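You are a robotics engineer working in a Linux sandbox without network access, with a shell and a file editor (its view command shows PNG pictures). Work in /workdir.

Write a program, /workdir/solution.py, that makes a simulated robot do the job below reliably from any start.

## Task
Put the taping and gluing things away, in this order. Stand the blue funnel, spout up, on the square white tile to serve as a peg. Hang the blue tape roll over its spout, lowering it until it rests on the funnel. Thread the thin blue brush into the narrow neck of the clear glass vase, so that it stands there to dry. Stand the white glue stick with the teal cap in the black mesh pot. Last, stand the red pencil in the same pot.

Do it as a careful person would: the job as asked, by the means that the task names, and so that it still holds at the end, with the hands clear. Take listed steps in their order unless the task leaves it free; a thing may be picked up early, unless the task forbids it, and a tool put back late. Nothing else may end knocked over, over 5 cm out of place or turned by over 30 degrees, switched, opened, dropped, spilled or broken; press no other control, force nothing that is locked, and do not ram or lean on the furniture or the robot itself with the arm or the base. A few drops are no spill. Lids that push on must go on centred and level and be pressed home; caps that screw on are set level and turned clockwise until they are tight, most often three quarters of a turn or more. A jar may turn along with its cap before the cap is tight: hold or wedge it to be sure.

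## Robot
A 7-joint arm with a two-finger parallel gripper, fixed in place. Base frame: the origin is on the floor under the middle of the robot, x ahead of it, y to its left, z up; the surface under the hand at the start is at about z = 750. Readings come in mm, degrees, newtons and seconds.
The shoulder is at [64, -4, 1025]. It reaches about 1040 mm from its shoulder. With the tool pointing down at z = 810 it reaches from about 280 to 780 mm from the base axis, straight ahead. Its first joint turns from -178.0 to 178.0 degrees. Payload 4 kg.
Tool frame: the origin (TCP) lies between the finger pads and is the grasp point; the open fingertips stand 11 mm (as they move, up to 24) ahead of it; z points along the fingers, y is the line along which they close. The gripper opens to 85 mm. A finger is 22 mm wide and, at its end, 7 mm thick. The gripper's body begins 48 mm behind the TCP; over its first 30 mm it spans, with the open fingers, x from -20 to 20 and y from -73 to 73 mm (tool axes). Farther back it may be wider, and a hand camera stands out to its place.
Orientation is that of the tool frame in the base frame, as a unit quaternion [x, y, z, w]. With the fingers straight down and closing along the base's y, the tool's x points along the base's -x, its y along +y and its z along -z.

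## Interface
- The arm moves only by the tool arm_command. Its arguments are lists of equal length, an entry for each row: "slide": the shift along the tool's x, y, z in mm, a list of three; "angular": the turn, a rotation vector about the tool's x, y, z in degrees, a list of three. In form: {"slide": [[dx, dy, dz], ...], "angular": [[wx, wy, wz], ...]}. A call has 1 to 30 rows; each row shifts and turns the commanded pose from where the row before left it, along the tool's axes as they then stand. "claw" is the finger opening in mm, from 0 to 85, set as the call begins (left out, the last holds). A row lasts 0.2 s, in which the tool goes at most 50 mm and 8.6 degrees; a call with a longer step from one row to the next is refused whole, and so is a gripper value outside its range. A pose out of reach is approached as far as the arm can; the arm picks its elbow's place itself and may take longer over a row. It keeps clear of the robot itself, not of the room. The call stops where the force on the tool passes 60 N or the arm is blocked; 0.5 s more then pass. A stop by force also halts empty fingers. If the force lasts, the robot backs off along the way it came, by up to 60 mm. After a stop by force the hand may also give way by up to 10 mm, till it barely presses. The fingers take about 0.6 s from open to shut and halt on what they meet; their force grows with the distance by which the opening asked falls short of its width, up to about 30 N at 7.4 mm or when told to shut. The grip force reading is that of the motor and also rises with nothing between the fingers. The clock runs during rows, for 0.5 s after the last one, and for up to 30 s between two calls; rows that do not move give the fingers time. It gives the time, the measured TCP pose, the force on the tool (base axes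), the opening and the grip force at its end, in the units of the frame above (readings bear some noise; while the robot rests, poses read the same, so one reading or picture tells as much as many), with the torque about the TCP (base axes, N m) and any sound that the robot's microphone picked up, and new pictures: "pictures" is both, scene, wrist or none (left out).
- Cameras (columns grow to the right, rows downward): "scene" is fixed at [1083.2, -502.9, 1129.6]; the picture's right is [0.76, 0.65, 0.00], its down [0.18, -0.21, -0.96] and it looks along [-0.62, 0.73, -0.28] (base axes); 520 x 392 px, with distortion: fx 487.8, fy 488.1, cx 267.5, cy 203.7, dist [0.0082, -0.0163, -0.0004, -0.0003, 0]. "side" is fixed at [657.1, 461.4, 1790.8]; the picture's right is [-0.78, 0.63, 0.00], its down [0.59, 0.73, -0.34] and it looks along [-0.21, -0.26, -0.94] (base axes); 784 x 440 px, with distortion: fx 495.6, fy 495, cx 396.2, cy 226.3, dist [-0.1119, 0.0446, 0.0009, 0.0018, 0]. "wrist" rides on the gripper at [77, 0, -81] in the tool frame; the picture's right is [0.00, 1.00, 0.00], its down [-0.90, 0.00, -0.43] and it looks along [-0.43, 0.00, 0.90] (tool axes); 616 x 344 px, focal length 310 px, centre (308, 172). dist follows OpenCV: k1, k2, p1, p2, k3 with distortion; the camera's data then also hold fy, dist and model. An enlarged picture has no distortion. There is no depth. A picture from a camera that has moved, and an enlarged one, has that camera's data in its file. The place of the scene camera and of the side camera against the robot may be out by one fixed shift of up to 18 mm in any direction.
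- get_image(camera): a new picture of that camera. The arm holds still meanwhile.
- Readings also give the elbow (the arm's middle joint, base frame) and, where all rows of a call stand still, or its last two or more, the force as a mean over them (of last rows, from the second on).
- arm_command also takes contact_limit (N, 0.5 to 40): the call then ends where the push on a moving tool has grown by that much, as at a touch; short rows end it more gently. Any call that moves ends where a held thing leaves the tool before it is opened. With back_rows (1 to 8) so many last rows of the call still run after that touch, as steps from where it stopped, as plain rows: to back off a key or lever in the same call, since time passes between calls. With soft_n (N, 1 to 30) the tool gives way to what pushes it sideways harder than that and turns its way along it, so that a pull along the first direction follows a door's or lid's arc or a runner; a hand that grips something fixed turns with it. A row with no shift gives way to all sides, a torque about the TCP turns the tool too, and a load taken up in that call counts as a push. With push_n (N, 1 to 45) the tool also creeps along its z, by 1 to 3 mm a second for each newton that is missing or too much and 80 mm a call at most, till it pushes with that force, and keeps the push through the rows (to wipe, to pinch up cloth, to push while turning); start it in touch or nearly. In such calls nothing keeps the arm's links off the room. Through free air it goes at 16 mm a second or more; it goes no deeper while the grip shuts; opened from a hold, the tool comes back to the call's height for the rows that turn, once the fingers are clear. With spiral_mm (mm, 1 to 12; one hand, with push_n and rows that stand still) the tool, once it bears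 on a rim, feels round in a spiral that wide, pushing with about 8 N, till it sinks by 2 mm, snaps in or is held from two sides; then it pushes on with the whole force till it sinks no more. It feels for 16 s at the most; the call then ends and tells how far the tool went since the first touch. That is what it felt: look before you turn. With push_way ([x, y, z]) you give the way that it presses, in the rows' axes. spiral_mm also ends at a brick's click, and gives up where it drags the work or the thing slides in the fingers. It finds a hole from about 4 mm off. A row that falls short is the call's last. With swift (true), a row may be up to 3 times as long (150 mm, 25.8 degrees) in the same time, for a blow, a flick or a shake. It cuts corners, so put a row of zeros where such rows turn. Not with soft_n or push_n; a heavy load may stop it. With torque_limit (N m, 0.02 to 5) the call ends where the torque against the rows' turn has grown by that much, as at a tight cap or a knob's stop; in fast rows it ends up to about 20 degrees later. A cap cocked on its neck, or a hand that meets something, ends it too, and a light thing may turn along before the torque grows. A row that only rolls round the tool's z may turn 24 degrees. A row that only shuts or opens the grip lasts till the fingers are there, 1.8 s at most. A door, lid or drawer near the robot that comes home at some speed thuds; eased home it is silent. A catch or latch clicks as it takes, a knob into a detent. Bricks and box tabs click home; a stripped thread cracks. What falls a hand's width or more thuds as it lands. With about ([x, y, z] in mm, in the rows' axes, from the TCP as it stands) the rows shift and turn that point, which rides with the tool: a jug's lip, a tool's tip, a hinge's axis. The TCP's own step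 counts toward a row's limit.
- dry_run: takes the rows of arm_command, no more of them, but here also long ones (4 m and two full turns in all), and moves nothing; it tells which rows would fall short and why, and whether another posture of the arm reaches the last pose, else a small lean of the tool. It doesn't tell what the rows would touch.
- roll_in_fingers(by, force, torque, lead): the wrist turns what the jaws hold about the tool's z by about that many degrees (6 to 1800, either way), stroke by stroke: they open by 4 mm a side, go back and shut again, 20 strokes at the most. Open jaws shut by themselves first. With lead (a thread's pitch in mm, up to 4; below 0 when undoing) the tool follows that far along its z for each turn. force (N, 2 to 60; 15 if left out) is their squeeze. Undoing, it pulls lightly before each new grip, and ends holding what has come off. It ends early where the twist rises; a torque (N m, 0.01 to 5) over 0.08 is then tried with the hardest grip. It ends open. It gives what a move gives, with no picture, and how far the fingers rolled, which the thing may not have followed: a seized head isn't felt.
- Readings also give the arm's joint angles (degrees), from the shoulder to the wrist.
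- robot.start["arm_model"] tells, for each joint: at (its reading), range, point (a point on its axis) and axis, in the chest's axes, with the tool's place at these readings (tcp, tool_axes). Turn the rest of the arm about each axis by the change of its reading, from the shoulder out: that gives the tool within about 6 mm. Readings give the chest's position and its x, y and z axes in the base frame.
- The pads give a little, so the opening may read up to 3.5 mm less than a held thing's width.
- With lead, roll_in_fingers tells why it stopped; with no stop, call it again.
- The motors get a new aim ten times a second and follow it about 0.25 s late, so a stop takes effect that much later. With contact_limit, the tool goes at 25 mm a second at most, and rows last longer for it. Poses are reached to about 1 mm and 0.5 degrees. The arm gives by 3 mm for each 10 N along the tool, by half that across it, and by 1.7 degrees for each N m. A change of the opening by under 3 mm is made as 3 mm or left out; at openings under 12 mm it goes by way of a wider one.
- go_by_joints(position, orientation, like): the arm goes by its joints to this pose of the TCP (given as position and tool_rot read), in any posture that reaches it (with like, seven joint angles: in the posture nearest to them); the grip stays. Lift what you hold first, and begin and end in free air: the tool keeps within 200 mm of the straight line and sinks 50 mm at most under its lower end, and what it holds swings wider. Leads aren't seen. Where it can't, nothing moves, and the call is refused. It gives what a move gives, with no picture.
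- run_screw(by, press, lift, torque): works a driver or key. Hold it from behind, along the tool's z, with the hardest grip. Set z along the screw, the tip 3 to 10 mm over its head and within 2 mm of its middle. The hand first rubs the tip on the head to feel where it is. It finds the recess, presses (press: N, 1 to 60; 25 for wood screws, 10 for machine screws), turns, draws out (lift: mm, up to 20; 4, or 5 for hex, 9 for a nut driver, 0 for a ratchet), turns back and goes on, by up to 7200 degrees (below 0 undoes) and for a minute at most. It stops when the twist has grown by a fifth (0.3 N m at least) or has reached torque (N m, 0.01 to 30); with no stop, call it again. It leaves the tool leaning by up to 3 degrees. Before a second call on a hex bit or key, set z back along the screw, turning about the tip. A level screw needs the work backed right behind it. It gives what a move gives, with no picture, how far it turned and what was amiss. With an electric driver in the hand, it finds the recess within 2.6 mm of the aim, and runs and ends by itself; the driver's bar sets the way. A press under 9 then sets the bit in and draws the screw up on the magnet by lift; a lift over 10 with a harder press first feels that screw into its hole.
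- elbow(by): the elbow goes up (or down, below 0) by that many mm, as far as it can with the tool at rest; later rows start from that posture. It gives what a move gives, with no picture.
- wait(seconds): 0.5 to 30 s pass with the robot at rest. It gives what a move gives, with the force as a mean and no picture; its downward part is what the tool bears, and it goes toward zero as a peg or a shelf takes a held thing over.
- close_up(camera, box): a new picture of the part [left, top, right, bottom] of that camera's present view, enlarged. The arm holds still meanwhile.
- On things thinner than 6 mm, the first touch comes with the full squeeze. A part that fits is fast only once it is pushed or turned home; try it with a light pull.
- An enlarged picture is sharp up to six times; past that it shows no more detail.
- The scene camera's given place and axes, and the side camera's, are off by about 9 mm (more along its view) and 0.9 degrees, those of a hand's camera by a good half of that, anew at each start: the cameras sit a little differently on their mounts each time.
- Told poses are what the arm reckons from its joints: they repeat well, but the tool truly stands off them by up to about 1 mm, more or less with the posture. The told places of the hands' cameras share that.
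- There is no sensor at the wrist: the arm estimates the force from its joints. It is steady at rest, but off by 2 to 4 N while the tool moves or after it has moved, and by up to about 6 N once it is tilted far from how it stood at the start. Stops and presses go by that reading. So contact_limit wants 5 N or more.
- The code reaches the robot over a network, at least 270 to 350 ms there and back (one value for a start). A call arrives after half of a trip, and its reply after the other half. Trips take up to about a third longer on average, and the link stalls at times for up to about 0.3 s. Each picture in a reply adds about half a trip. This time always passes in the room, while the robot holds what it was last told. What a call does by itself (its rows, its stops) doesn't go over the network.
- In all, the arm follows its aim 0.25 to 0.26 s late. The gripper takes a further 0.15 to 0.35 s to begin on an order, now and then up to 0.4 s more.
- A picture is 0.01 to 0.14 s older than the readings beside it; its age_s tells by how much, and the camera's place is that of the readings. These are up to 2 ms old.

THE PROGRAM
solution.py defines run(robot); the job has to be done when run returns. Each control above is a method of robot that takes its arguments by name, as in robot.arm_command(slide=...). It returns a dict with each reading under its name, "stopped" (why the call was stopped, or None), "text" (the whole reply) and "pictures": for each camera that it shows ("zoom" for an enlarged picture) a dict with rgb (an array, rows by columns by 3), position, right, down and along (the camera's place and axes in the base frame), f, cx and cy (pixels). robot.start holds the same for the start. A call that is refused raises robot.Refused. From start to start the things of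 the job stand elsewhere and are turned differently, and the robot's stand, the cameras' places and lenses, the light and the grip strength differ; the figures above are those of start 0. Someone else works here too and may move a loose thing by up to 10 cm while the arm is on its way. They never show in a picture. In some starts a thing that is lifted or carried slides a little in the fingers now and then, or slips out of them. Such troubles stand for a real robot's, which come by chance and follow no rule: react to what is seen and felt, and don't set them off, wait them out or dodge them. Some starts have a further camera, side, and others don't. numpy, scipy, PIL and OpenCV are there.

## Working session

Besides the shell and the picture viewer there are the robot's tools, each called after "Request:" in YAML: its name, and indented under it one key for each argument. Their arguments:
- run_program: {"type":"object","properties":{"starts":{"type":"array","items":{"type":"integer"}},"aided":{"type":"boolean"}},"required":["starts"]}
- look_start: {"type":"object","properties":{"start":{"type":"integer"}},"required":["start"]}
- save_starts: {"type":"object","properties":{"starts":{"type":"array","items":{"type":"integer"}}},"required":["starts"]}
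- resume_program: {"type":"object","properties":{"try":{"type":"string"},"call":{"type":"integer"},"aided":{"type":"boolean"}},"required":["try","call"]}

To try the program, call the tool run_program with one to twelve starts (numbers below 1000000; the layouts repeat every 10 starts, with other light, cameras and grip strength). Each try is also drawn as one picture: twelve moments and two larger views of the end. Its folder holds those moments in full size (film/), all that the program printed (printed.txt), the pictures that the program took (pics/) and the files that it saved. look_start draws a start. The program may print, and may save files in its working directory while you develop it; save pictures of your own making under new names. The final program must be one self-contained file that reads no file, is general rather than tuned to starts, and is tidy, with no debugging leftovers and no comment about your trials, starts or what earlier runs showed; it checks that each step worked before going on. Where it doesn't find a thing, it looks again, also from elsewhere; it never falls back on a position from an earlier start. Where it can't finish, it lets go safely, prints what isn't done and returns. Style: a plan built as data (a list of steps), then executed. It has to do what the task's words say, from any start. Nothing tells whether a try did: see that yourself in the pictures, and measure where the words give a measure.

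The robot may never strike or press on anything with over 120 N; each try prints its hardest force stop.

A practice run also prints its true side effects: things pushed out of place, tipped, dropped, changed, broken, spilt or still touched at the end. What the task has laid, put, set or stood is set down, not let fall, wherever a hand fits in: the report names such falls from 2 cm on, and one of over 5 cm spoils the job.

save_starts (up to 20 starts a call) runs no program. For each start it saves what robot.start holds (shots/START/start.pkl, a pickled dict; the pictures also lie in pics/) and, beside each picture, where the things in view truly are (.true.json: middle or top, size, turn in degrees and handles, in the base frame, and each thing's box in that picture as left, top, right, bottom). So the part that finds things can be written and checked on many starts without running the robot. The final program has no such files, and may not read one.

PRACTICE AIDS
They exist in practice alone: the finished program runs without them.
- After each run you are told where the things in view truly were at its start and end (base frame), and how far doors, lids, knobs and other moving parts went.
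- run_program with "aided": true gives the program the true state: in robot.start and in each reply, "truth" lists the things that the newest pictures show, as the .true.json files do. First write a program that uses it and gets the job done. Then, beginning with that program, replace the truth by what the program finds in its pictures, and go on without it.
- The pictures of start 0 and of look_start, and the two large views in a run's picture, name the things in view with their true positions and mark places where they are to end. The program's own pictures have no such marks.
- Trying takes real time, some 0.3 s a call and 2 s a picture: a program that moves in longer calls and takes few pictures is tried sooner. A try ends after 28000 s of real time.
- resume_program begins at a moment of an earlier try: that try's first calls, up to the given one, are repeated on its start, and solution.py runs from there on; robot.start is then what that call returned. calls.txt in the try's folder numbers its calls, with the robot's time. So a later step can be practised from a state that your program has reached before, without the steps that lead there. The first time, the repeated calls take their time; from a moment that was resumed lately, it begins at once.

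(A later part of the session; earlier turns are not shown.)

```bash
cd /workdir && cat parts/70_job.py
```

```text
# ---------------------------------------------------------------- the job

TAPE_SEAT, VASE_FLOOR, POT_FLOOR = 31.0, 10.5, 3.0


@dataclass
class Step:
    words: str
    name: str           # the thing that is put away
    holder: str         # what takes it
    seat: object        # gives the point on which its foot is to rest
    entry: float        # height over the seat at which its foot is just clear of the holder
    check: object       # tells by a fresh look whether the step is done
    lean: float = 0.0   # how far it is leant toward the holder's wall before it is let go


class Job:
    TRIES, HOVER, LIFT = 8, 72.0, 60.0

    def __init__(self, robot):
        self.things = Things()
        self.arm = Arm(robot, self.things)
        self.eyes = Eyes(robot, self.arm, self.things)
        self.name = self.held = self.source = self.taken = None
        self.bad_grasps = []

    # ---- taking and letting go

    def plan_grasp(self, name, feet, holder):
        """The best way down to a thing, and whether that grasp can then take its foot through `feet`."""
        thing, handling = self.things[name], HANDLING[name]
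        kinds, frames, costs = zip(*handling.grasps(thing))
        onward = {None: np.inf}
        for kind, frame in zip(kinds, frames):
            if kind not in onward:
                ways = upright_ways(thing.moved(np.linalg.inv(frame)), feet)
                onward[kind] = min(w.cost for w in self.arm.rate(ways, handling.width[1], (name, holder)))
        options = [[shifted(frame, share * self.HOVER * UP) for share in (1, 0.5, 0)] for frame in frames]
        extra = [cost + min(onward[kind], 300)
                 + 400 * sum(level_distance(frame[:3, 3], bad) < 12 for bad in self.bad_grasps)
                 for kind, frame, cost in zip(kinds, frames, costs)]
        way = self.arm.choose(options, handling.opening, (name,), np.array(extra))
        return way, np.isfinite(onward[kinds[way.index]])

    def has_moved(self, name):
        """Whether a look from where the hand is shows the thing away from its known place."""
        known = self.things[name]
        seen = self.eyes.spot(name, self.eyes.snap())
        return seen and seen.shift_from(known) > 12

    def touch_down(self, grasp, handling):
        """Feel for the ground beside a lying thing, then rise enough for the fingers to close without scraping it."""
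        left = self.arm.lower(shifted(grasp, -8 * UP), slow=15)
        rise = finger_reach(2 * handling.radius) - finger_reach(handling.opening) + 0.7
        self.arm.line(shifted(self.arm.frame, rise * UP))
        return left < 23

    def approach(self, name, feet, holder):
        """Bring the open fingers around a thing, following it if it is moved; returns as plan_grasp does."""
        arm, handling = self.arm, HANDLING[name]
        for _ in range(6):
            way, leads_on = self.plan_grasp(name, feet, holder)
            arm.travel(way)
            arm.grip(handling.opening)
            if self.has_moved(name):
                continue
            thing = self.things[name]
            grasp = handling.grasps(thing)[way.index][1]
            arm.reach(shifted(grasp, 0.6 * self.HOVER * UP))
            blocked = arm.lower(grasp, slow=0) > 4 if thing.upright else not self.touch_down(grasp, handling)
            if not blocked and not self.has_moved(name):
                self.things[name] = thing
                return leads_on
            if blocked:
                self.bad_grasps.append(grasp[:3, 3])
            arm.line(shifted(grasp, self.HOVER * UP), 12)
            arm.grip(85)
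            self.eyes.locate(name)
        raise Trouble(f"the fingers can't get around the {name}")

    def pick(self, name, feet, holder):
        """Take a thing and lift it; returns whether the grasp can take it through `feet`."""
        arm, handling = self.arm, HANDLING[name]
        leads_on = self.approach(name, feet, holder)
        if not handling.width[0] < arm.grip(0) < handling.width[1]:
            self.bad_grasps.append(arm.frame[:3, 3])
            raise Trouble(f"the fingers missed the {name}")
        self.name, self.source, self.taken = name, self.things.pop(name), arm.frame
        held = self.source.moved(np.linalg.inv(arm.frame))
        if name != "tape":
            held.origin[1], held.axis = 0, unit(held.axis * [1, 0, 1])
        self.note_hold(held)
        arm.reach(shifted(arm.frame, self.LIFT * UP), 15)
        return leads_on

    def note_hold(self, held):
        self.held = held
        self.arm.load, self.arm.least_opening = load_balls(held), HANDLING[self.name].width[0]

    def note_empty_hand(self):
        self.things[self.name] = self.held.moved(self.arm.frame)
        self.name, self.held, self.arm.load = None, None, NO_LOAD

    def release(self, gap, retreat):
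        arm = self.arm
        arm.grip(arm.opening + gap)
        self.note_empty_hand()
        for up, back in retreat:
            arm.line(shifted(arm.frame, up * UP - back * arm.frame[:3, 2]), 12)
        arm.grip(85)

    def free_places(self, name):
        """Where things stood or lay at the start and nothing is now, the handiest place first."""
        places = [*self.eyes.homes.values(), *([self.tile_middle()] if name == "funnel" and self.eyes.tile else [])]
        room = min(SHAPES[name].length / 2, 80) + 25
        others = [thing for other, thing in self.things.items() if other != name]
        free = [p for p in places if all(thing.distance(p + 5 * UP) > room for thing in others)]
        return sorted(free, key=lambda p: abs(level_distance(p, self.eyes.base) - 460))[:3]

    def set_aside(self):
        """Set the held thing down on a free place: on its foot if that can be, else lying as it was taken."""
        arm, held = self.arm, self.held
        lying = posed(held, self.source.origin, self.source.axis, self.taken[:3, :3])
        under = np.array([*self.source.middle[:2], self.eyes.ground(self.source.middle)[2]])
        attitudes = [(posed(held, UP, UP, np.eye(3))[:3, :3], held.origin)] if self.name not in RODS else []
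        for rotation, anchor in [*attitudes, (lying[:3, :3], apply(np.linalg.inv(lying), under))]:
            for place in [*self.free_places(self.name), under]:
                ways = turned_ways(rotation, anchor, [place + self.LIFT * UP, place])
                way = min(arm.rate(ways, arm.opening + 30), key=lambda w: w.cost)
                if way.cost < 80:
                    arm.travel(way)
                    arm.lower(shifted(way.frames[-1], -5 * UP), slow=17)
                    return self.release(24, ((40, 30),))
        raise Trouble(f"there is no place to set the {self.name} down")

    def recover(self):
        """After a failed try, leave the hand empty and clear of everything."""
        arm = self.arm
        if self.held and arm.opening >= arm.least_opening:
            with suppress(Trouble):
                lowest = apply(arm.frame, arm.load[:, :3])[:, 2].min()
                arm.line(shifted(arm.frame, max(TABLE + 175 - lowest, 0) * UP), 10)
                return self.set_aside()
        if self.held and arm.opening >= arm.least_opening:
            with suppress(Trouble):
                arm.lower(shifted(arm.frame, (TABLE - arm.frame[2, 3]) * UP), slow=0)
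        if self.held:
            name = self.name
            self.note_empty_hand()
            self.things[name].origin += self.eyes.ground(self.things[name].middle) - self.things[name].middle
        arm.grip(arm.opening + 14)
        arm.line(shifted(arm.frame, max(TABLE + 200 - arm.frame[2, 3], 0) * UP), 12)
        arm.grip(85)

    # ---- carrying

    def side_on(self, ways):
        """For each way, the angle between the scene camera's sight and the line along which the fingers close."""
        sight = (ways[:, 0, :3, 3] - self.eyes.scene.position) * [1, 1, 0]
        return 90 - np.abs(90 - angle_between(sight, ways[:, 0, :3, 1]))

    def carry(self, feet, holder):
        """Bring the held thing upright to the first of the points; a rod is turned to face the scene camera."""
        ways = upright_ways(self.held, feet)
        extra, shown = 0, None
        if self.name in RODS:
            extra = 0.012 * np.maximum(self.side_on(ways) - 20, 0) ** 2
            shown = self.eyes.scene.position, [self.held.at(share * self.held.shape.length) for share in (0, 0.4)]
        self.arm.travel(self.arm.choose(ways, self.arm.opening + HANDLING[self.name].gap, (holder,), extra, shown))

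    def steer(self, foot, axis=UP):
        """Put the held thing's foot at a nearby point."""
        self.arm.reach(posed(self.held, foot, axis, self.arm.frame[:3, :3]), 15)

    def measure_hold(self):
        """Update how the thing sits in the fingers: between the pads it can slide and swivel."""
        frame = self.arm.frame
        thing, normal = self.held.moved(frame), frame[:3, 1]
        views = [self.eyes.snap()]
        if self.eyes.scene.sees(thing.middle):
            views.append(self.eyes.scene_snap(thing.ends, thing.shape.radius + 25))
        grip = (apply(frame, np.array([0, 0, 16.0])) - thing.origin) @ thing.axis
        grid = np.array(list(product(np.arange(-24, 25, 4), np.arange(-9, 10, 3), np.arange(-25, 26, 1))), float)
        axes = turn(normal, grid[:, 2]) @ thing.axis
        origins = thing.at(grip) + (grid[:, :1] - grip) * axes + grid[:, 1:2] * np.cross(normal, thing.axis)
        best = np.argmax(thing.shape.score(views, origins, axes, 1.8) - np.linalg.norm(grid, axis=1) / 500)
        seen = refine(Thing(thing.shape, origins[best], axes[best]), views, frame[:3, [0, 2]].T, [normal], 2.0)
        if seen.score < 0.6 * thing.shape.enough:
            return False
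        if seen.score > thing.shape.score(views, thing.origin[None], thing.axis, 0.45)[0] + 0.06:
            self.note_hold(seen.moved(np.linalg.inv(frame)))
        return True

    def show_to_scene(self, foot):
        """Where the scene camera doesn't see over a holder, measure the hold nearer to the middle of its view."""
        scene = self.eyes.scene
        depth = (foot - scene.position) @ scene.camera[:3, 2]
        inward = unit((scene.position + depth * scene.camera[:3, 2] - foot) * [1, 1, 0])
        room = np.array([[0, 0, -30], [0, 0, 130], *(45 * heading(np.arange(0, 360, 90)))])
        if scene.sees(foot + room).all():
            return
        for shift in (90, 180, 270):
            place = np.array([*(foot + shift * inward)[:2], TABLE + 185])
            if scene.sees(place + room).all() and all(t.distance(place) > 20 for t in self.things.values()):
                self.carry([place], None)
                self.measure_hold()
                return

    # ---- one step

    def feet(self, step):
        """The points through which the thing's foot goes: over the holder, half way in, and on the seat."""
        seat = step.seat(self)
        return [seat + height * UP for height in (step.entry + 25, step.entry / 2, 0)]

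    def bring_over(self, step):
        """Carry the held thing over its holder, following the holder if it is moved."""
        for _ in range(4):
            self.carry(self.feet(step), step.holder)
            if step.holder == "tile" or self.eyes.still_there(step.holder):
                return
            last = self.things[step.holder].origin
            if level_distance(self.eyes.locate(step.holder).origin, last) < 6:
                return self.carry(self.feet(step), step.holder)
        raise Trouble(f"the {step.holder} doesn't stay in one place")

    def take(self, step):
        """Pick the thing up so that it can go to its seat; one that lies awkwardly is first set down better."""
        for _ in range(4):
            thing = self.eyes.locate(step.name)
            if step.name == "glue" and not thing.upright:
                place = (self.free_places(step.name) or [self.eyes.ground(thing.middle)])[0]
                self.pick(step.name, [place + self.LIFT * UP, place], None)
            elif self.pick(step.name, self.feet(step), step.holder):
                return
            self.set_aside()
        raise Trouble(f"no grasp of the {step.name} reaches the {step.holder}")

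    def insert(self, step):
        """Lower the held thing until it rests on its seat; where it meets something before, aim anew."""
        arm = self.arm
        for _ in range(3):
            self.bring_over(step)
            if not self.measure_hold():
                raise Trouble(f"the {step.name} can't be made out in the hand")
            seat = step.seat(self)
            self.steer(seat + (step.entry + 8) * UP)
            over = arm.frame
            if arm.lower(posed(self.held, seat - 9 * UP, UP, over[:3, :3]), slow=21) < 27:
                return
            arm.reach(shifted(over, 17 * UP), 12)
        raise Trouble(f"the {step.name} meets something on its way down")

    def put(self, step):
        if step.holder == "tile":
            self.eyes.locate_tile()
        elif not self.eyes.locate(step.holder).upright:
            raise Trouble(f"the {step.holder} doesn't stand")
        self.take(step)
        if step.name in RODS:
            self.show_to_scene(self.feet(step)[0])
        self.insert(step)
        if step.lean:
            foot = self.held.moved(self.arm.frame).origin
            outward = unit((foot - self.things[step.holder].origin) * [1, 1, 0])
            self.steer(foot, unit(UP + np.tan(np.radians(step.lean)) * outward))
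        self.release(HANDLING[step.name].gap, HANDLING[step.name].retreat)

    def is_done(self, step):
        try:
            return step.check(self)
        except Trouble:
            return False

    def accomplish(self, step):
        """Try a step until a look shows it done; give up once something has twice been sought in vain."""
        losses = 0
        for _ in range(self.TRIES):
            try:
                self.put(step)
            except Trouble as trouble:
                print(f"Trouble while trying to {step.words}: {trouble}.")
                losses += isinstance(trouble, Lost)
                with suppress(Trouble):
                    self.recover()
            if self.is_done(step):
                return True
            needed = step_for(step.holder)
            if losses == 2 or needed and not (self.is_done(needed) or self.accomplish(needed)):
                break
        return False

    def execute(self):
        """Carry out the steps in order and look them over once more; returns those that are done."""
        self.eyes.survey()
        done = []
        for step in PLAN:
            if step_for(step.holder) in (None, *done) and self.accomplish(step):
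                done.append(step)
        return [step for step in done if step is PLAN[-1] or self.is_done(step)]

    # ---- seats and checks

    def tile_middle(self):
        return self.eyes.tile.centre

    def funnel_cone(self):
        return self.things["funnel"].at(TAPE_SEAT)

    def vase_floor(self):
        return self.things["vase"].at(VASE_FLOOR)

    def pot_floor(self):
        return self.things["pot"].at(POT_FLOOR)

    def pot_floor_beside_glue(self):
        """The place in the pot that has most room between its wall and the glue stick."""
        floor, glue = self.pot_floor(), self.things.get("glue")
        places = floor + 24 * heading(np.arange(0, 360, 10))
        room = np.min([glue.distance(places + h * UP) for h in range(0, 100, 10)], 0) if glue else 0
        return places[np.argmax(room - 0.05 * np.linalg.norm(places - self.eyes.base, axis=1))]

    def funnel_on_tile(self):
        funnel = self.eyes.locate("funnel")
        return funnel.upright and self.eyes.locate_tile().margin(funnel.origin) > 62

    def tape_on_funnel(self):
        seat = self.funnel_cone()
        view = self.eyes.look_at(seat, 280, 20)
        tape = refine(find_standing(SHAPES["tape"], [view], patch(seat, 30, 3.0)), [view], np.eye(3), LEVEL)
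        if tape.score < tape.shape.enough or level_distance(tape.origin, seat) > 25:
            return False
        self.things["tape"] = tape
        return True

    def stands_in(self, name, holder, floor, foot_radius, mouth_radius, slant):
        """Whether two views from different sides agree that the thing stands in the holder."""
        views = []
        for _ in range(2):
            views.append(self.eyes.look_at(self.things[holder].at(110), 320, slant, *views))
            self.eyes.spot(holder, views[-1])
        thing = find_inside(SHAPES[name], views, self.things[holder], floor, foot_radius, mouth_radius)
        worst = min(thing.shape.score([view], thing.origin[None], thing.axis, 0.6)[0] for view in views)
        if thing.score < 0.75 * thing.shape.enough or worst < 0.5 * thing.shape.enough:
            return False
        self.things[name] = thing
        return True

    def brush_in_vase(self):
        return self.stands_in("brush", "vase", VASE_FLOOR, 16, 5, 35)

    def glue_in_pot(self):
        return self.stands_in("glue", "pot", POT_FLOOR, 26, 26, 20)

    def pencil_in_pot(self):
        return self.stands_in("pencil", "pot", POT_FLOOR, 34, 34, 30)


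PLAN = [
    Step("stand the funnel on the tile", "funnel", "tile", Job.tile_middle, 35, Job.funnel_on_tile),
    Step("hang the tape over the funnel", "tape", "funnel", Job.funnel_cone, 100, Job.tape_on_funnel),
    Step("thread the brush into the vase", "brush", "vase", Job.vase_floor, 143, Job.brush_in_vase),
    Step("stand the glue stick in the pot", "glue", "pot", Job.pot_floor, 100, Job.glue_in_pot),
    Step("stand the pencil in the pot", "pencil", "pot", Job.pot_floor_beside_glue, 105, Job.pencil_in_pot, 3),
]


def step_for(name):
    """The step that puts this thing in its place, if there is one."""
    return next((step for step in PLAN if step.name == name), None)


def run(robot):
    done = []
    try:
        done = Job(robot).execute()
    except Trouble as trouble:
        print(f"Trouble while looking round: {trouble}.")
    for step in PLAN:
        print(f"{'Done' if step in done else 'NOT done'}: {step.words}.")
```

```bash
cd /workdir && cat parts/10_geometry.py parts/20_kin.py parts/30_motion.py
```

```text
"""Put the taping and gluing things away.

The hand camera is calibrated on the table top, every thing is found by matching
its known shape to the pictures, and the steps of PLAN are carried out in order,
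each one checked by a fresh look. Units are millimetres, degrees and newtons.
"""
from contextlib import suppress
from dataclasses import dataclass, field
from itertools import product

import cv2
import numpy as np
from scipy.optimize import least_squares
from scipy.spatial.transform import Rotation

UP = np.array([0.0, 0.0, 1.0])
TABLE = 750.0


class Trouble(Exception):
    """A try at a step has failed; the step may be tried again."""


class Lost(Trouble):
    """A thing isn't found, even by a search of the whole table."""


# ---------------------------------------------------------------- geometry

def unit(v):
    v = np.asarray(v, float)
    return v / np.maximum(np.linalg.norm(v, axis=-1, keepdims=True), 1e-9)


def heading(angle):
    """Level unit vector(s) at a compass angle."""
    a = np.radians(angle)
    return np.stack([np.cos(a), np.sin(a), np.zeros_like(a)], -1)


def azimuth(v):
    return np.degrees(np.arctan2(v[..., 1], v[..., 0]))


def angle_between(a, b):
    return np.degrees(np.arccos(np.clip(np.sum(unit(a) * unit(b), -1), -1, 1)))


def level_distance(a, b):
    return float(np.hypot(*(np.asarray(a) - b)[:2]))


def turn(axis, angle):
    """Rotation matrices about one axis."""
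    x, y, z = unit(axis)
    k = np.array([[0, -z, y], [z, 0, -x], [-y, x, 0]])
    a = np.radians(np.asarray(angle, float))[..., None, None]
    return np.eye(3) + np.sin(a) * k + (1 - np.cos(a)) * (k @ k)


def pointing(yaw, pitch=0.0, roll=0.0):
    """Tool pointing down with its camera on the side `yaw`.

    A positive pitch swings the fingers toward that side, which puts the camera
    on top; roll leans the tool about the level line toward that side.
    """
    return turn(UP, yaw) @ turn([1, 0, 0], roll) @ turn([0, 1, 0], -pitch) @ np.diag([1.0, -1, -1])


def pose(position, rotation):
    out = np.eye(4)
    out[:3, :3], out[:3, 3] = rotation, position
    return out


def shifted(frame, by):
    return pose(frame[:3, 3] + by, frame[:3, :3])


def apply(frame, points):
    return points @ np.swapaxes(frame[..., :3, :3], -1, -2) + (
        frame[..., :3, 3] if np.ndim(points) == 1 else frame[..., None, :3, 3])


def turn_between(a, b):
    """Rotation vector (degrees, in a's axes) that leads from pose a to pose b."""
    return Rotation.from_matrix(a[:3, :3].T @ b[:3, :3]).as_rotvec(degrees=True)


def straight(a, b, step=40.0, angle=8.0):
    """Poses along the straight way from a to b, both included."""
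    shift, spin = b[:3, 3] - a[:3, 3], turn_between(a, b)
    count = int(max(1, np.ceil(np.linalg.norm(shift) / step), np.ceil(np.linalg.norm(spin) / angle)))
    return np.array([pose(a[:3, 3] + s * shift,
                          a[:3, :3] @ Rotation.from_rotvec(s * spin, degrees=True).as_matrix())
                     for s in np.linspace(0, 1, count + 1)])


# ---------------------------------------------------------------- the arm's model

def finger_reach(opening):
    """How far the fingertips stand ahead of the TCP."""
    return 24.0 - 13.0 * (opening / 85.0) ** 2.4


def hand_balls(opening):
    """Balls (x, y, z, radius, height needed over the table) that cover the hand."""
    half, tip = opening / 2, finger_reach(opening)
    balls = [(0, 0, -65, 23, 45), (0, 25, -85, 23, 45), (0, -25, -85, 23, 45),
             (0, 0, -122, 40, 65), (-42, 0, -103, 25, 48), (60, 0, -113, 15, 40),
             (82, 0, -101, 24, 48), (58, 22, -152, 28, 55), (58, -22, -152, 28, 55)]
    balls += [(0, 0, z, 44, 80) for z in (-165, -205, -245)] + [(0, 0, -305, 58, 100)]
    for side in (-1, 1):
        balls += [(x, side * (half + 6), tip - back, 8, -99) for x in (-5, 5) for back in (7, 19, 31)]
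        balls += [(0, side * (half + 14), tip - 48, 17, 20), (0, side * (37 + 0.5 * half), -42, 18, 30),
                  (0, side * (51 + 0.2 * half), -68, 20, 40)]
    return np.array(balls, float)


class Kinematics:
    """Forward and inverse kinematics of the shoulder-elbow-wrist arm.

    A posture is fixed by the upper arm's twist (joint 3) and the side to which
    the wrist bends (the sign of joint 6).
    """

    def __init__(self, start):
        model = start["arm_model"]
        self.chest = np.array(start["chest position"], float)
        self.at, self.axes = np.array(model["at"]), np.array(model["axis"])
        self.points = np.array(model["point"]) + self.chest
        self.range = np.array(model["range"])
        self.tool = pose(np.array(model["tcp"]) + self.chest, np.array(model["tool_axes"]).T)
        self.upright, joints = self.forward(np.zeros(7))
        self.shoulder = np.array([*joints[0, :2], joints[1, 2]])
        self.upper, self.fore = joints[3, 2] - joints[1, 2], joints[5, 2] - joints[3, 2]
        self.hand = self.upright[2, 3] - joints[5, 2]

    def forward(self, q):
        """Tool pose(s) and the places of the seven joints."""
        frame, joints = np.broadcast_to(np.eye(4), q.shape[:-1] + (4, 4)), []
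        for i, (axis, point) in enumerate(zip(self.axes, self.points)):
            joints.append(apply(frame, point))
            link = np.zeros(frame.shape)
            link[..., :3, :3] = turn(axis, q[..., i] - self.at[i])
            link[..., :3, 3], link[..., 3, 3] = point - link[..., :3, :3] @ point, 1
            frame = frame @ link
        return frame @ self.tool, np.stack(joints, -2)

    def inverse(self, frames, twist, side):
        """Joint angles for the poses; out of reach, the elbow comes out straight."""
        wrist = frames[..., :3, 3] - self.hand * frames[..., :3, 2] - self.shoulder
        twist = np.broadcast_to(np.radians(twist), wrist.shape[:-1])
        for last in (False, True):
            span = np.sum(wrist ** 2, -1) - self.upper ** 2 - self.fore ** 2
            elbow = np.arccos(np.clip(span / (2 * self.upper * self.fore), -1, 1))
            x, y = self.fore * np.sin(elbow) * np.cos(twist), -self.fore * np.sin(elbow) * np.sin(twist)
            z = self.upper + self.fore * np.cos(elbow)
            lean = np.arccos(np.clip(wrist[..., 2] / np.hypot(x, z), -1, 1)) - np.arctan2(x, z)
            pan = np.arctan2(wrist[..., 1], wrist[..., 0]) - np.arctan2(y, x * np.cos(lean) + z * np.sin(lean))
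            arm = np.degrees([pan, lean, twist, elbow])
            forearm = turn(UP, arm[0]) @ turn([0, 1, 0], arm[1]) @ turn(-UP, arm[2]) @ turn([0, 1, 0], arm[3])
            m = np.swapaxes(forearm, -1, -2) @ frames[..., :3, :3] @ self.upright[:3, :3].T
            rest = np.degrees([-np.arctan2(side * m[..., 1, 2], side * m[..., 0, 2]),
                               side * np.arccos(np.clip(m[..., 2, 2], -1, 1)),
                               -np.arctan2(side * m[..., 2, 1], -side * m[..., 2, 0])])
            q = np.stack([*arm, *rest], -1)
            if not last:
                miss = frames[..., :3, 3] - self.forward(q)[0][..., :3, 3]
                wrist = wrist + miss * (elbow > 0)[..., None]
        return q

    def slack(self, q):
        """Degrees left to the nearest joint limit, stretched elbow or straight wrist."""
        room = np.minimum(q - self.range[:, 0], self.range[:, 1] - q)
        room[..., 0] = np.minimum(room[..., 0], 135 - np.abs(q[..., 0]))
        room[..., 3] = np.minimum(room[..., 3], q[..., 3] - 6)
        return np.minimum(room.min(-1), np.abs(q[..., 5]) - 8)

    def balls(self, q, hand):
        """Centres of the hand's balls and of balls along the arm, with radii and heights needed."""
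        frames, joints = self.forward(q)
        arm = [joints[..., a, :] + s * (joints[..., a + 2, :] - joints[..., a, :])
               for a, shares in ((1, (0.6, 0.8)), (3, (0.0, 0.2, 0.4, 0.6, 0.8))) for s in shares]
        centres = np.concatenate([apply(frames, hand[:, :3]), np.stack(arm, -2)], -2)
        return centres, np.append(hand[:, 3], [60] * 7), np.append(hand[:, 4], [150] * 7)


# ---------------------------------------------------------------- motion

NO_LOAD = np.zeros((0, 5))


@dataclass
class Way:
    """Tool poses to be run through in a straight line, and the posture to begin them in."""
    frames: np.ndarray
    joints: np.ndarray
    cost: float
    index: int


class Arm:
    """Moves the arm among the known things without touching them."""

    POSTURES = list(product((0, -25, 25, -50, 50, -75, 75), (1, -1)))

    def __init__(self, robot, things):
        self.robot, self.things = robot, things
        self.reply = robot.start
        self.model = Kinematics(robot.start)
        self.load, self.least_opening = NO_LOAD, 0.0

    @property
    def frame(self):
        return pose(self.reply["position"], Rotation.from_quat(self.reply["tool_rot"]).as_matrix())

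    @property
    def joints(self):
        return np.array(self.reply["joint angles"], float)

    @property
    def opening(self):
        return self.reply["width"]

    def clearance(self, q, hand, handled=()):
        """Least gap between the arm and the table or the things on it; fingers may come near `handled` things."""
        centres, radii, heights = self.model.balls(q, hand)
        gap = (centres[..., 2] - TABLE - heights).min(-1) + 15
        for name, thing in self.things.items():
            gaps = thing.distance(centres) - radii
            gap = np.minimum(gap, (gaps[..., heights > 25] + 10 if name in handled else gaps).min(-1))
        return gap

    def in_the_way(self, q, hand, eye, points):
        """Whether the arm hides the points (one for each posture) from a camera."""
        centres, radii, _ = self.model.balls(q, hand)
        sight = (points - eye)[:, None]
        share = np.clip(np.sum((centres - eye) * sight, -1) / np.sum(sight ** 2, -1), 0, 1)
        return (np.linalg.norm(eye + share[..., None] * sight - centres, axis=-1) < radii + 15).any(-1)

    def rate(self, options, opening, handled=(), extra=0.0, shown=None):
        """For each option (a row of poses), its best Way; the cost is infinite where there is none.

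        `shown` is a camera's place and points of the tool frame that it should see at the first pose.
        """
        options = np.asarray(options)
        hand, effort, costs, firsts = hand_balls(opening), 0.1 if len(self.load) else 0.04, [], []
        for twist, side in self.POSTURES:
            q = self.model.inverse(options, twist, side)
            slack = self.model.slack(q).min(-1)
            good = (slack > 2) & (np.abs(np.diff(q, axis=1)).max((1, 2), initial=0) < 60)
            gap = np.full(len(q), -1.0)
            if good.any():
                gap[good] = self.clearance(q[good], hand, handled).min(-1)
                if len(self.load):
                    gap[good] = np.minimum(gap[good], self.clearance(q[good, 0], self.load))
            cost = (0.12 * np.maximum(20 - slack, 0) ** 2 + 0.06 * np.maximum(30 - gap, 0) ** 2
                    + 0.1 * abs(twist) + effort * (np.abs(q[:, 0] - self.joints).max(-1)
                                                   + 100 * (side * self.joints[5] < 0)) + extra)
            for point in shown[1] if shown else ():
                cost = cost + 40 * self.in_the_way(q[:, 0], hand, shown[0], apply(options[:, 0], point))
            costs.append(np.where(gap > 2, cost, np.inf))
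            firsts.append(q[:, 0])
        best = np.argmin(costs, 0)
        return [Way(options[i], firsts[b][i], costs[b][i], i) for i, b in enumerate(best)]

    def choose(self, options, opening, handled=(), extra=0.0, shown=None):
        way = min(self.rate(options, opening, handled, extra, shown), key=lambda w: w.cost)
        if not np.isfinite(way.cost):
            raise Trouble("no clear posture reaches the place")
        return way

    def check_load(self):
        if len(self.load) and self.opening < self.least_opening:
            raise Trouble("it slipped out of the fingers")

    def follow(self, frames, **options):
        """Run through the poses; returns why the arm stopped, or None."""
        for first in range(0, len(frames), 30):
            part = [self.frame, *frames[first:first + 30]]
            slide = [(a[:3, :3].T @ (b[:3, 3] - a[:3, 3])).tolist() for a, b in zip(part, part[1:])]
            angular = [turn_between(a, b).tolist() for a, b in zip(part, part[1:])]
            try:
                self.reply = self.robot.arm_command(slide=slide, angular=angular, **options)
            except self.robot.Refused as refusal:
                raise Trouble(f"a move was refused: {refusal}") from refusal
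            self.check_load()
            if self.reply["stopped"]:
                return self.reply["stopped"]
        return None

    def line(self, goal, step=35.0, **options):
        return self.follow(straight(self.frame, goal, step, 7.0)[1:], **options)

    def reach(self, goal, step=35.0):
        """Go straight to a pose, and make sure of having got there."""
        for allowed in (1.5, 2.0, 3.0, 6.0):
            stopped = self.line(goal, step)
            if stopped:
                raise Trouble(f"the arm stopped: {stopped}")
            if np.linalg.norm(self.frame[:3, 3] - goal[:3, 3]) < allowed:
                return
        raise Trouble("the arm fell short")

    def lower(self, goal, slow=12.0, limit=6.0):
        """Go straight toward a pose, its last part slowly, until a touch; returns the way that is left."""
        def left():
            return float(np.linalg.norm(goal[:3, 3] - self.frame[:3, 3]))

        stopped = None
        if left() > slow + 3:
            near = shifted(goal, slow * unit(self.frame[:3, 3] - goal[:3, 3]))
            stopped = self.line(near, 5.0, contact_limit=limit + 2)
        if not stopped:
            stopped = self.line(goal, 1.2, contact_limit=limit)
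        return left()

    def grip(self, opening):
        self.reply = self.robot.arm_command(slide=[[0, 0, 0]], angular=[[0, 0, 0]], claw=float(min(opening, 85)))
        return self.opening

    def posture_along(self, frames, first, last):
        """Joint angles along a straight way between two postures, or None if the arm can't follow it."""
        side = np.sign(last[5])
        q = self.model.inverse(frames, np.linspace(first[2], last[2], len(frames)), side)
        smooth = np.abs(np.diff([first, *q, last], axis=0)).max() < 25
        return q if smooth and self.model.slack(q).min() > 0 else None

    def raised(self, frame, q, lift):
        """The pose raised by `lift`, drawn in toward the shoulder where the reach asks for it."""
        inward = -heading(azimuth(frame[:3, 3] - self.model.shoulder))
        for pull in (0, 0.3, 0.6) if lift else ():
            frames = straight(frame, shifted(frame, lift * (UP + pull * inward)), 20)
            path = self.model.inverse(frames, q[2], np.sign(q[5]))
            if self.posture_along(frames, q, path[-1]) is not None:
                return frames[-1], path
        return (None, None) if lift else (frame, q[None])

    def route(self, goal, joints):
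        """The lowest clear route to a posture: up, across (straight or by joints), and down."""
        hand = np.vstack([hand_balls(self.opening), self.load])
        ends = self.clearance(np.array([self.joints, joints]), hand)
        lifts, routes = (0, 30, 70, 120, 180, 250), []
        ups = [self.raised(self.frame, self.joints, lift) for lift in lifts]
        downs = [self.raised(goal, joints, lift) for lift in lifts]
        for (lift_a, (a, up)), (lift_b, (b, down)) in product(zip(lifts, ups), zip(lifts, downs)):
            if a is None or b is None:
                continue
            sweep = np.linspace(up[-1], down[-1], int(np.abs(up[-1] - down[-1]).max() / 2) + 2)
            for by_joints, across in ((False, self.posture_along(straight(a, b, 15, 4), up[-1], down[-1])),
                                      (True, sweep)):
                if across is not None:
                    gaps = self.clearance(across, hand)
                    gap_ends = self.clearance(np.vstack([up, down]), hand).min()
                    if gaps.min() > min(ends.min() - 2, 8) and gap_ends > min(ends.min() - 2, 5):
                        share = np.linspace(0, 1, len(across))
                        wanted = np.minimum(35, np.minimum(ends[0] + 60 * share, ends[1] + 60 * (1 - share)))
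                        cost = lift_a + lift_b + 150 * by_joints + 12 * max((wanted - gaps).max(), 0)
                        routes.append((cost, a, b, across if by_joints else None))
        if not routes:
            raise Trouble("no clear route")
        return min(routes, key=lambda r: r[0])[1:]

    def swing(self, joints, goal):
        """Go by the joints to the pose `goal` in that posture; a leg that is refused is made shorter."""
        leg = 70.0
        for _ in range(100):
            rest = joints - self.joints
            legs = int(np.abs(rest).max() / leg) + 1
            q = self.joints + rest / legs
            frame = goal if legs == 1 else self.model.forward(q)[0]
            try:
                self.reply = self.robot.go_by_joints(
                    position=frame[:3, 3].tolist(), like=q.tolist(),
                    orientation=Rotation.from_matrix(frame[:3, :3]).as_quat().tolist())
            except self.robot.Refused:
                leg = np.abs(rest).max() / legs / 1.9
                if leg < 2:
                    break
                continue
            self.check_load()
            if self.reply["stopped"]:
                raise Trouble(f"the arm stopped: {self.reply['stopped']}")
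            if legs == 1:
                return
            leg = min(2 * leg, 70)
        raise Trouble("the arm found no way by its joints")

    def travel(self, way):
        """Go through free air to the first pose of a Way, in its posture."""
        goal = way.frames[0]
        above_here, above_goal, sweep = self.route(goal, way.joints)
        if level_distance(above_here[:3, 3], self.frame[:3, 3]) + above_here[2, 3] - self.frame[2, 3] > 5:
            self.reach(above_here)
        if sweep is None:
            self.line(above_goal)
        else:
            self.swing(sweep[-1], above_goal)
        wanted = self.model.inverse(above_goal, way.joints[2], np.sign(way.joints[5]))
        if np.abs(self.joints - wanted).max() > 10:
            self.swing(wanted, above_goal)
        if np.linalg.norm(self.frame[:3, 3] - goal[:3, 3]) > 1.5:
            self.reach(goal)
```

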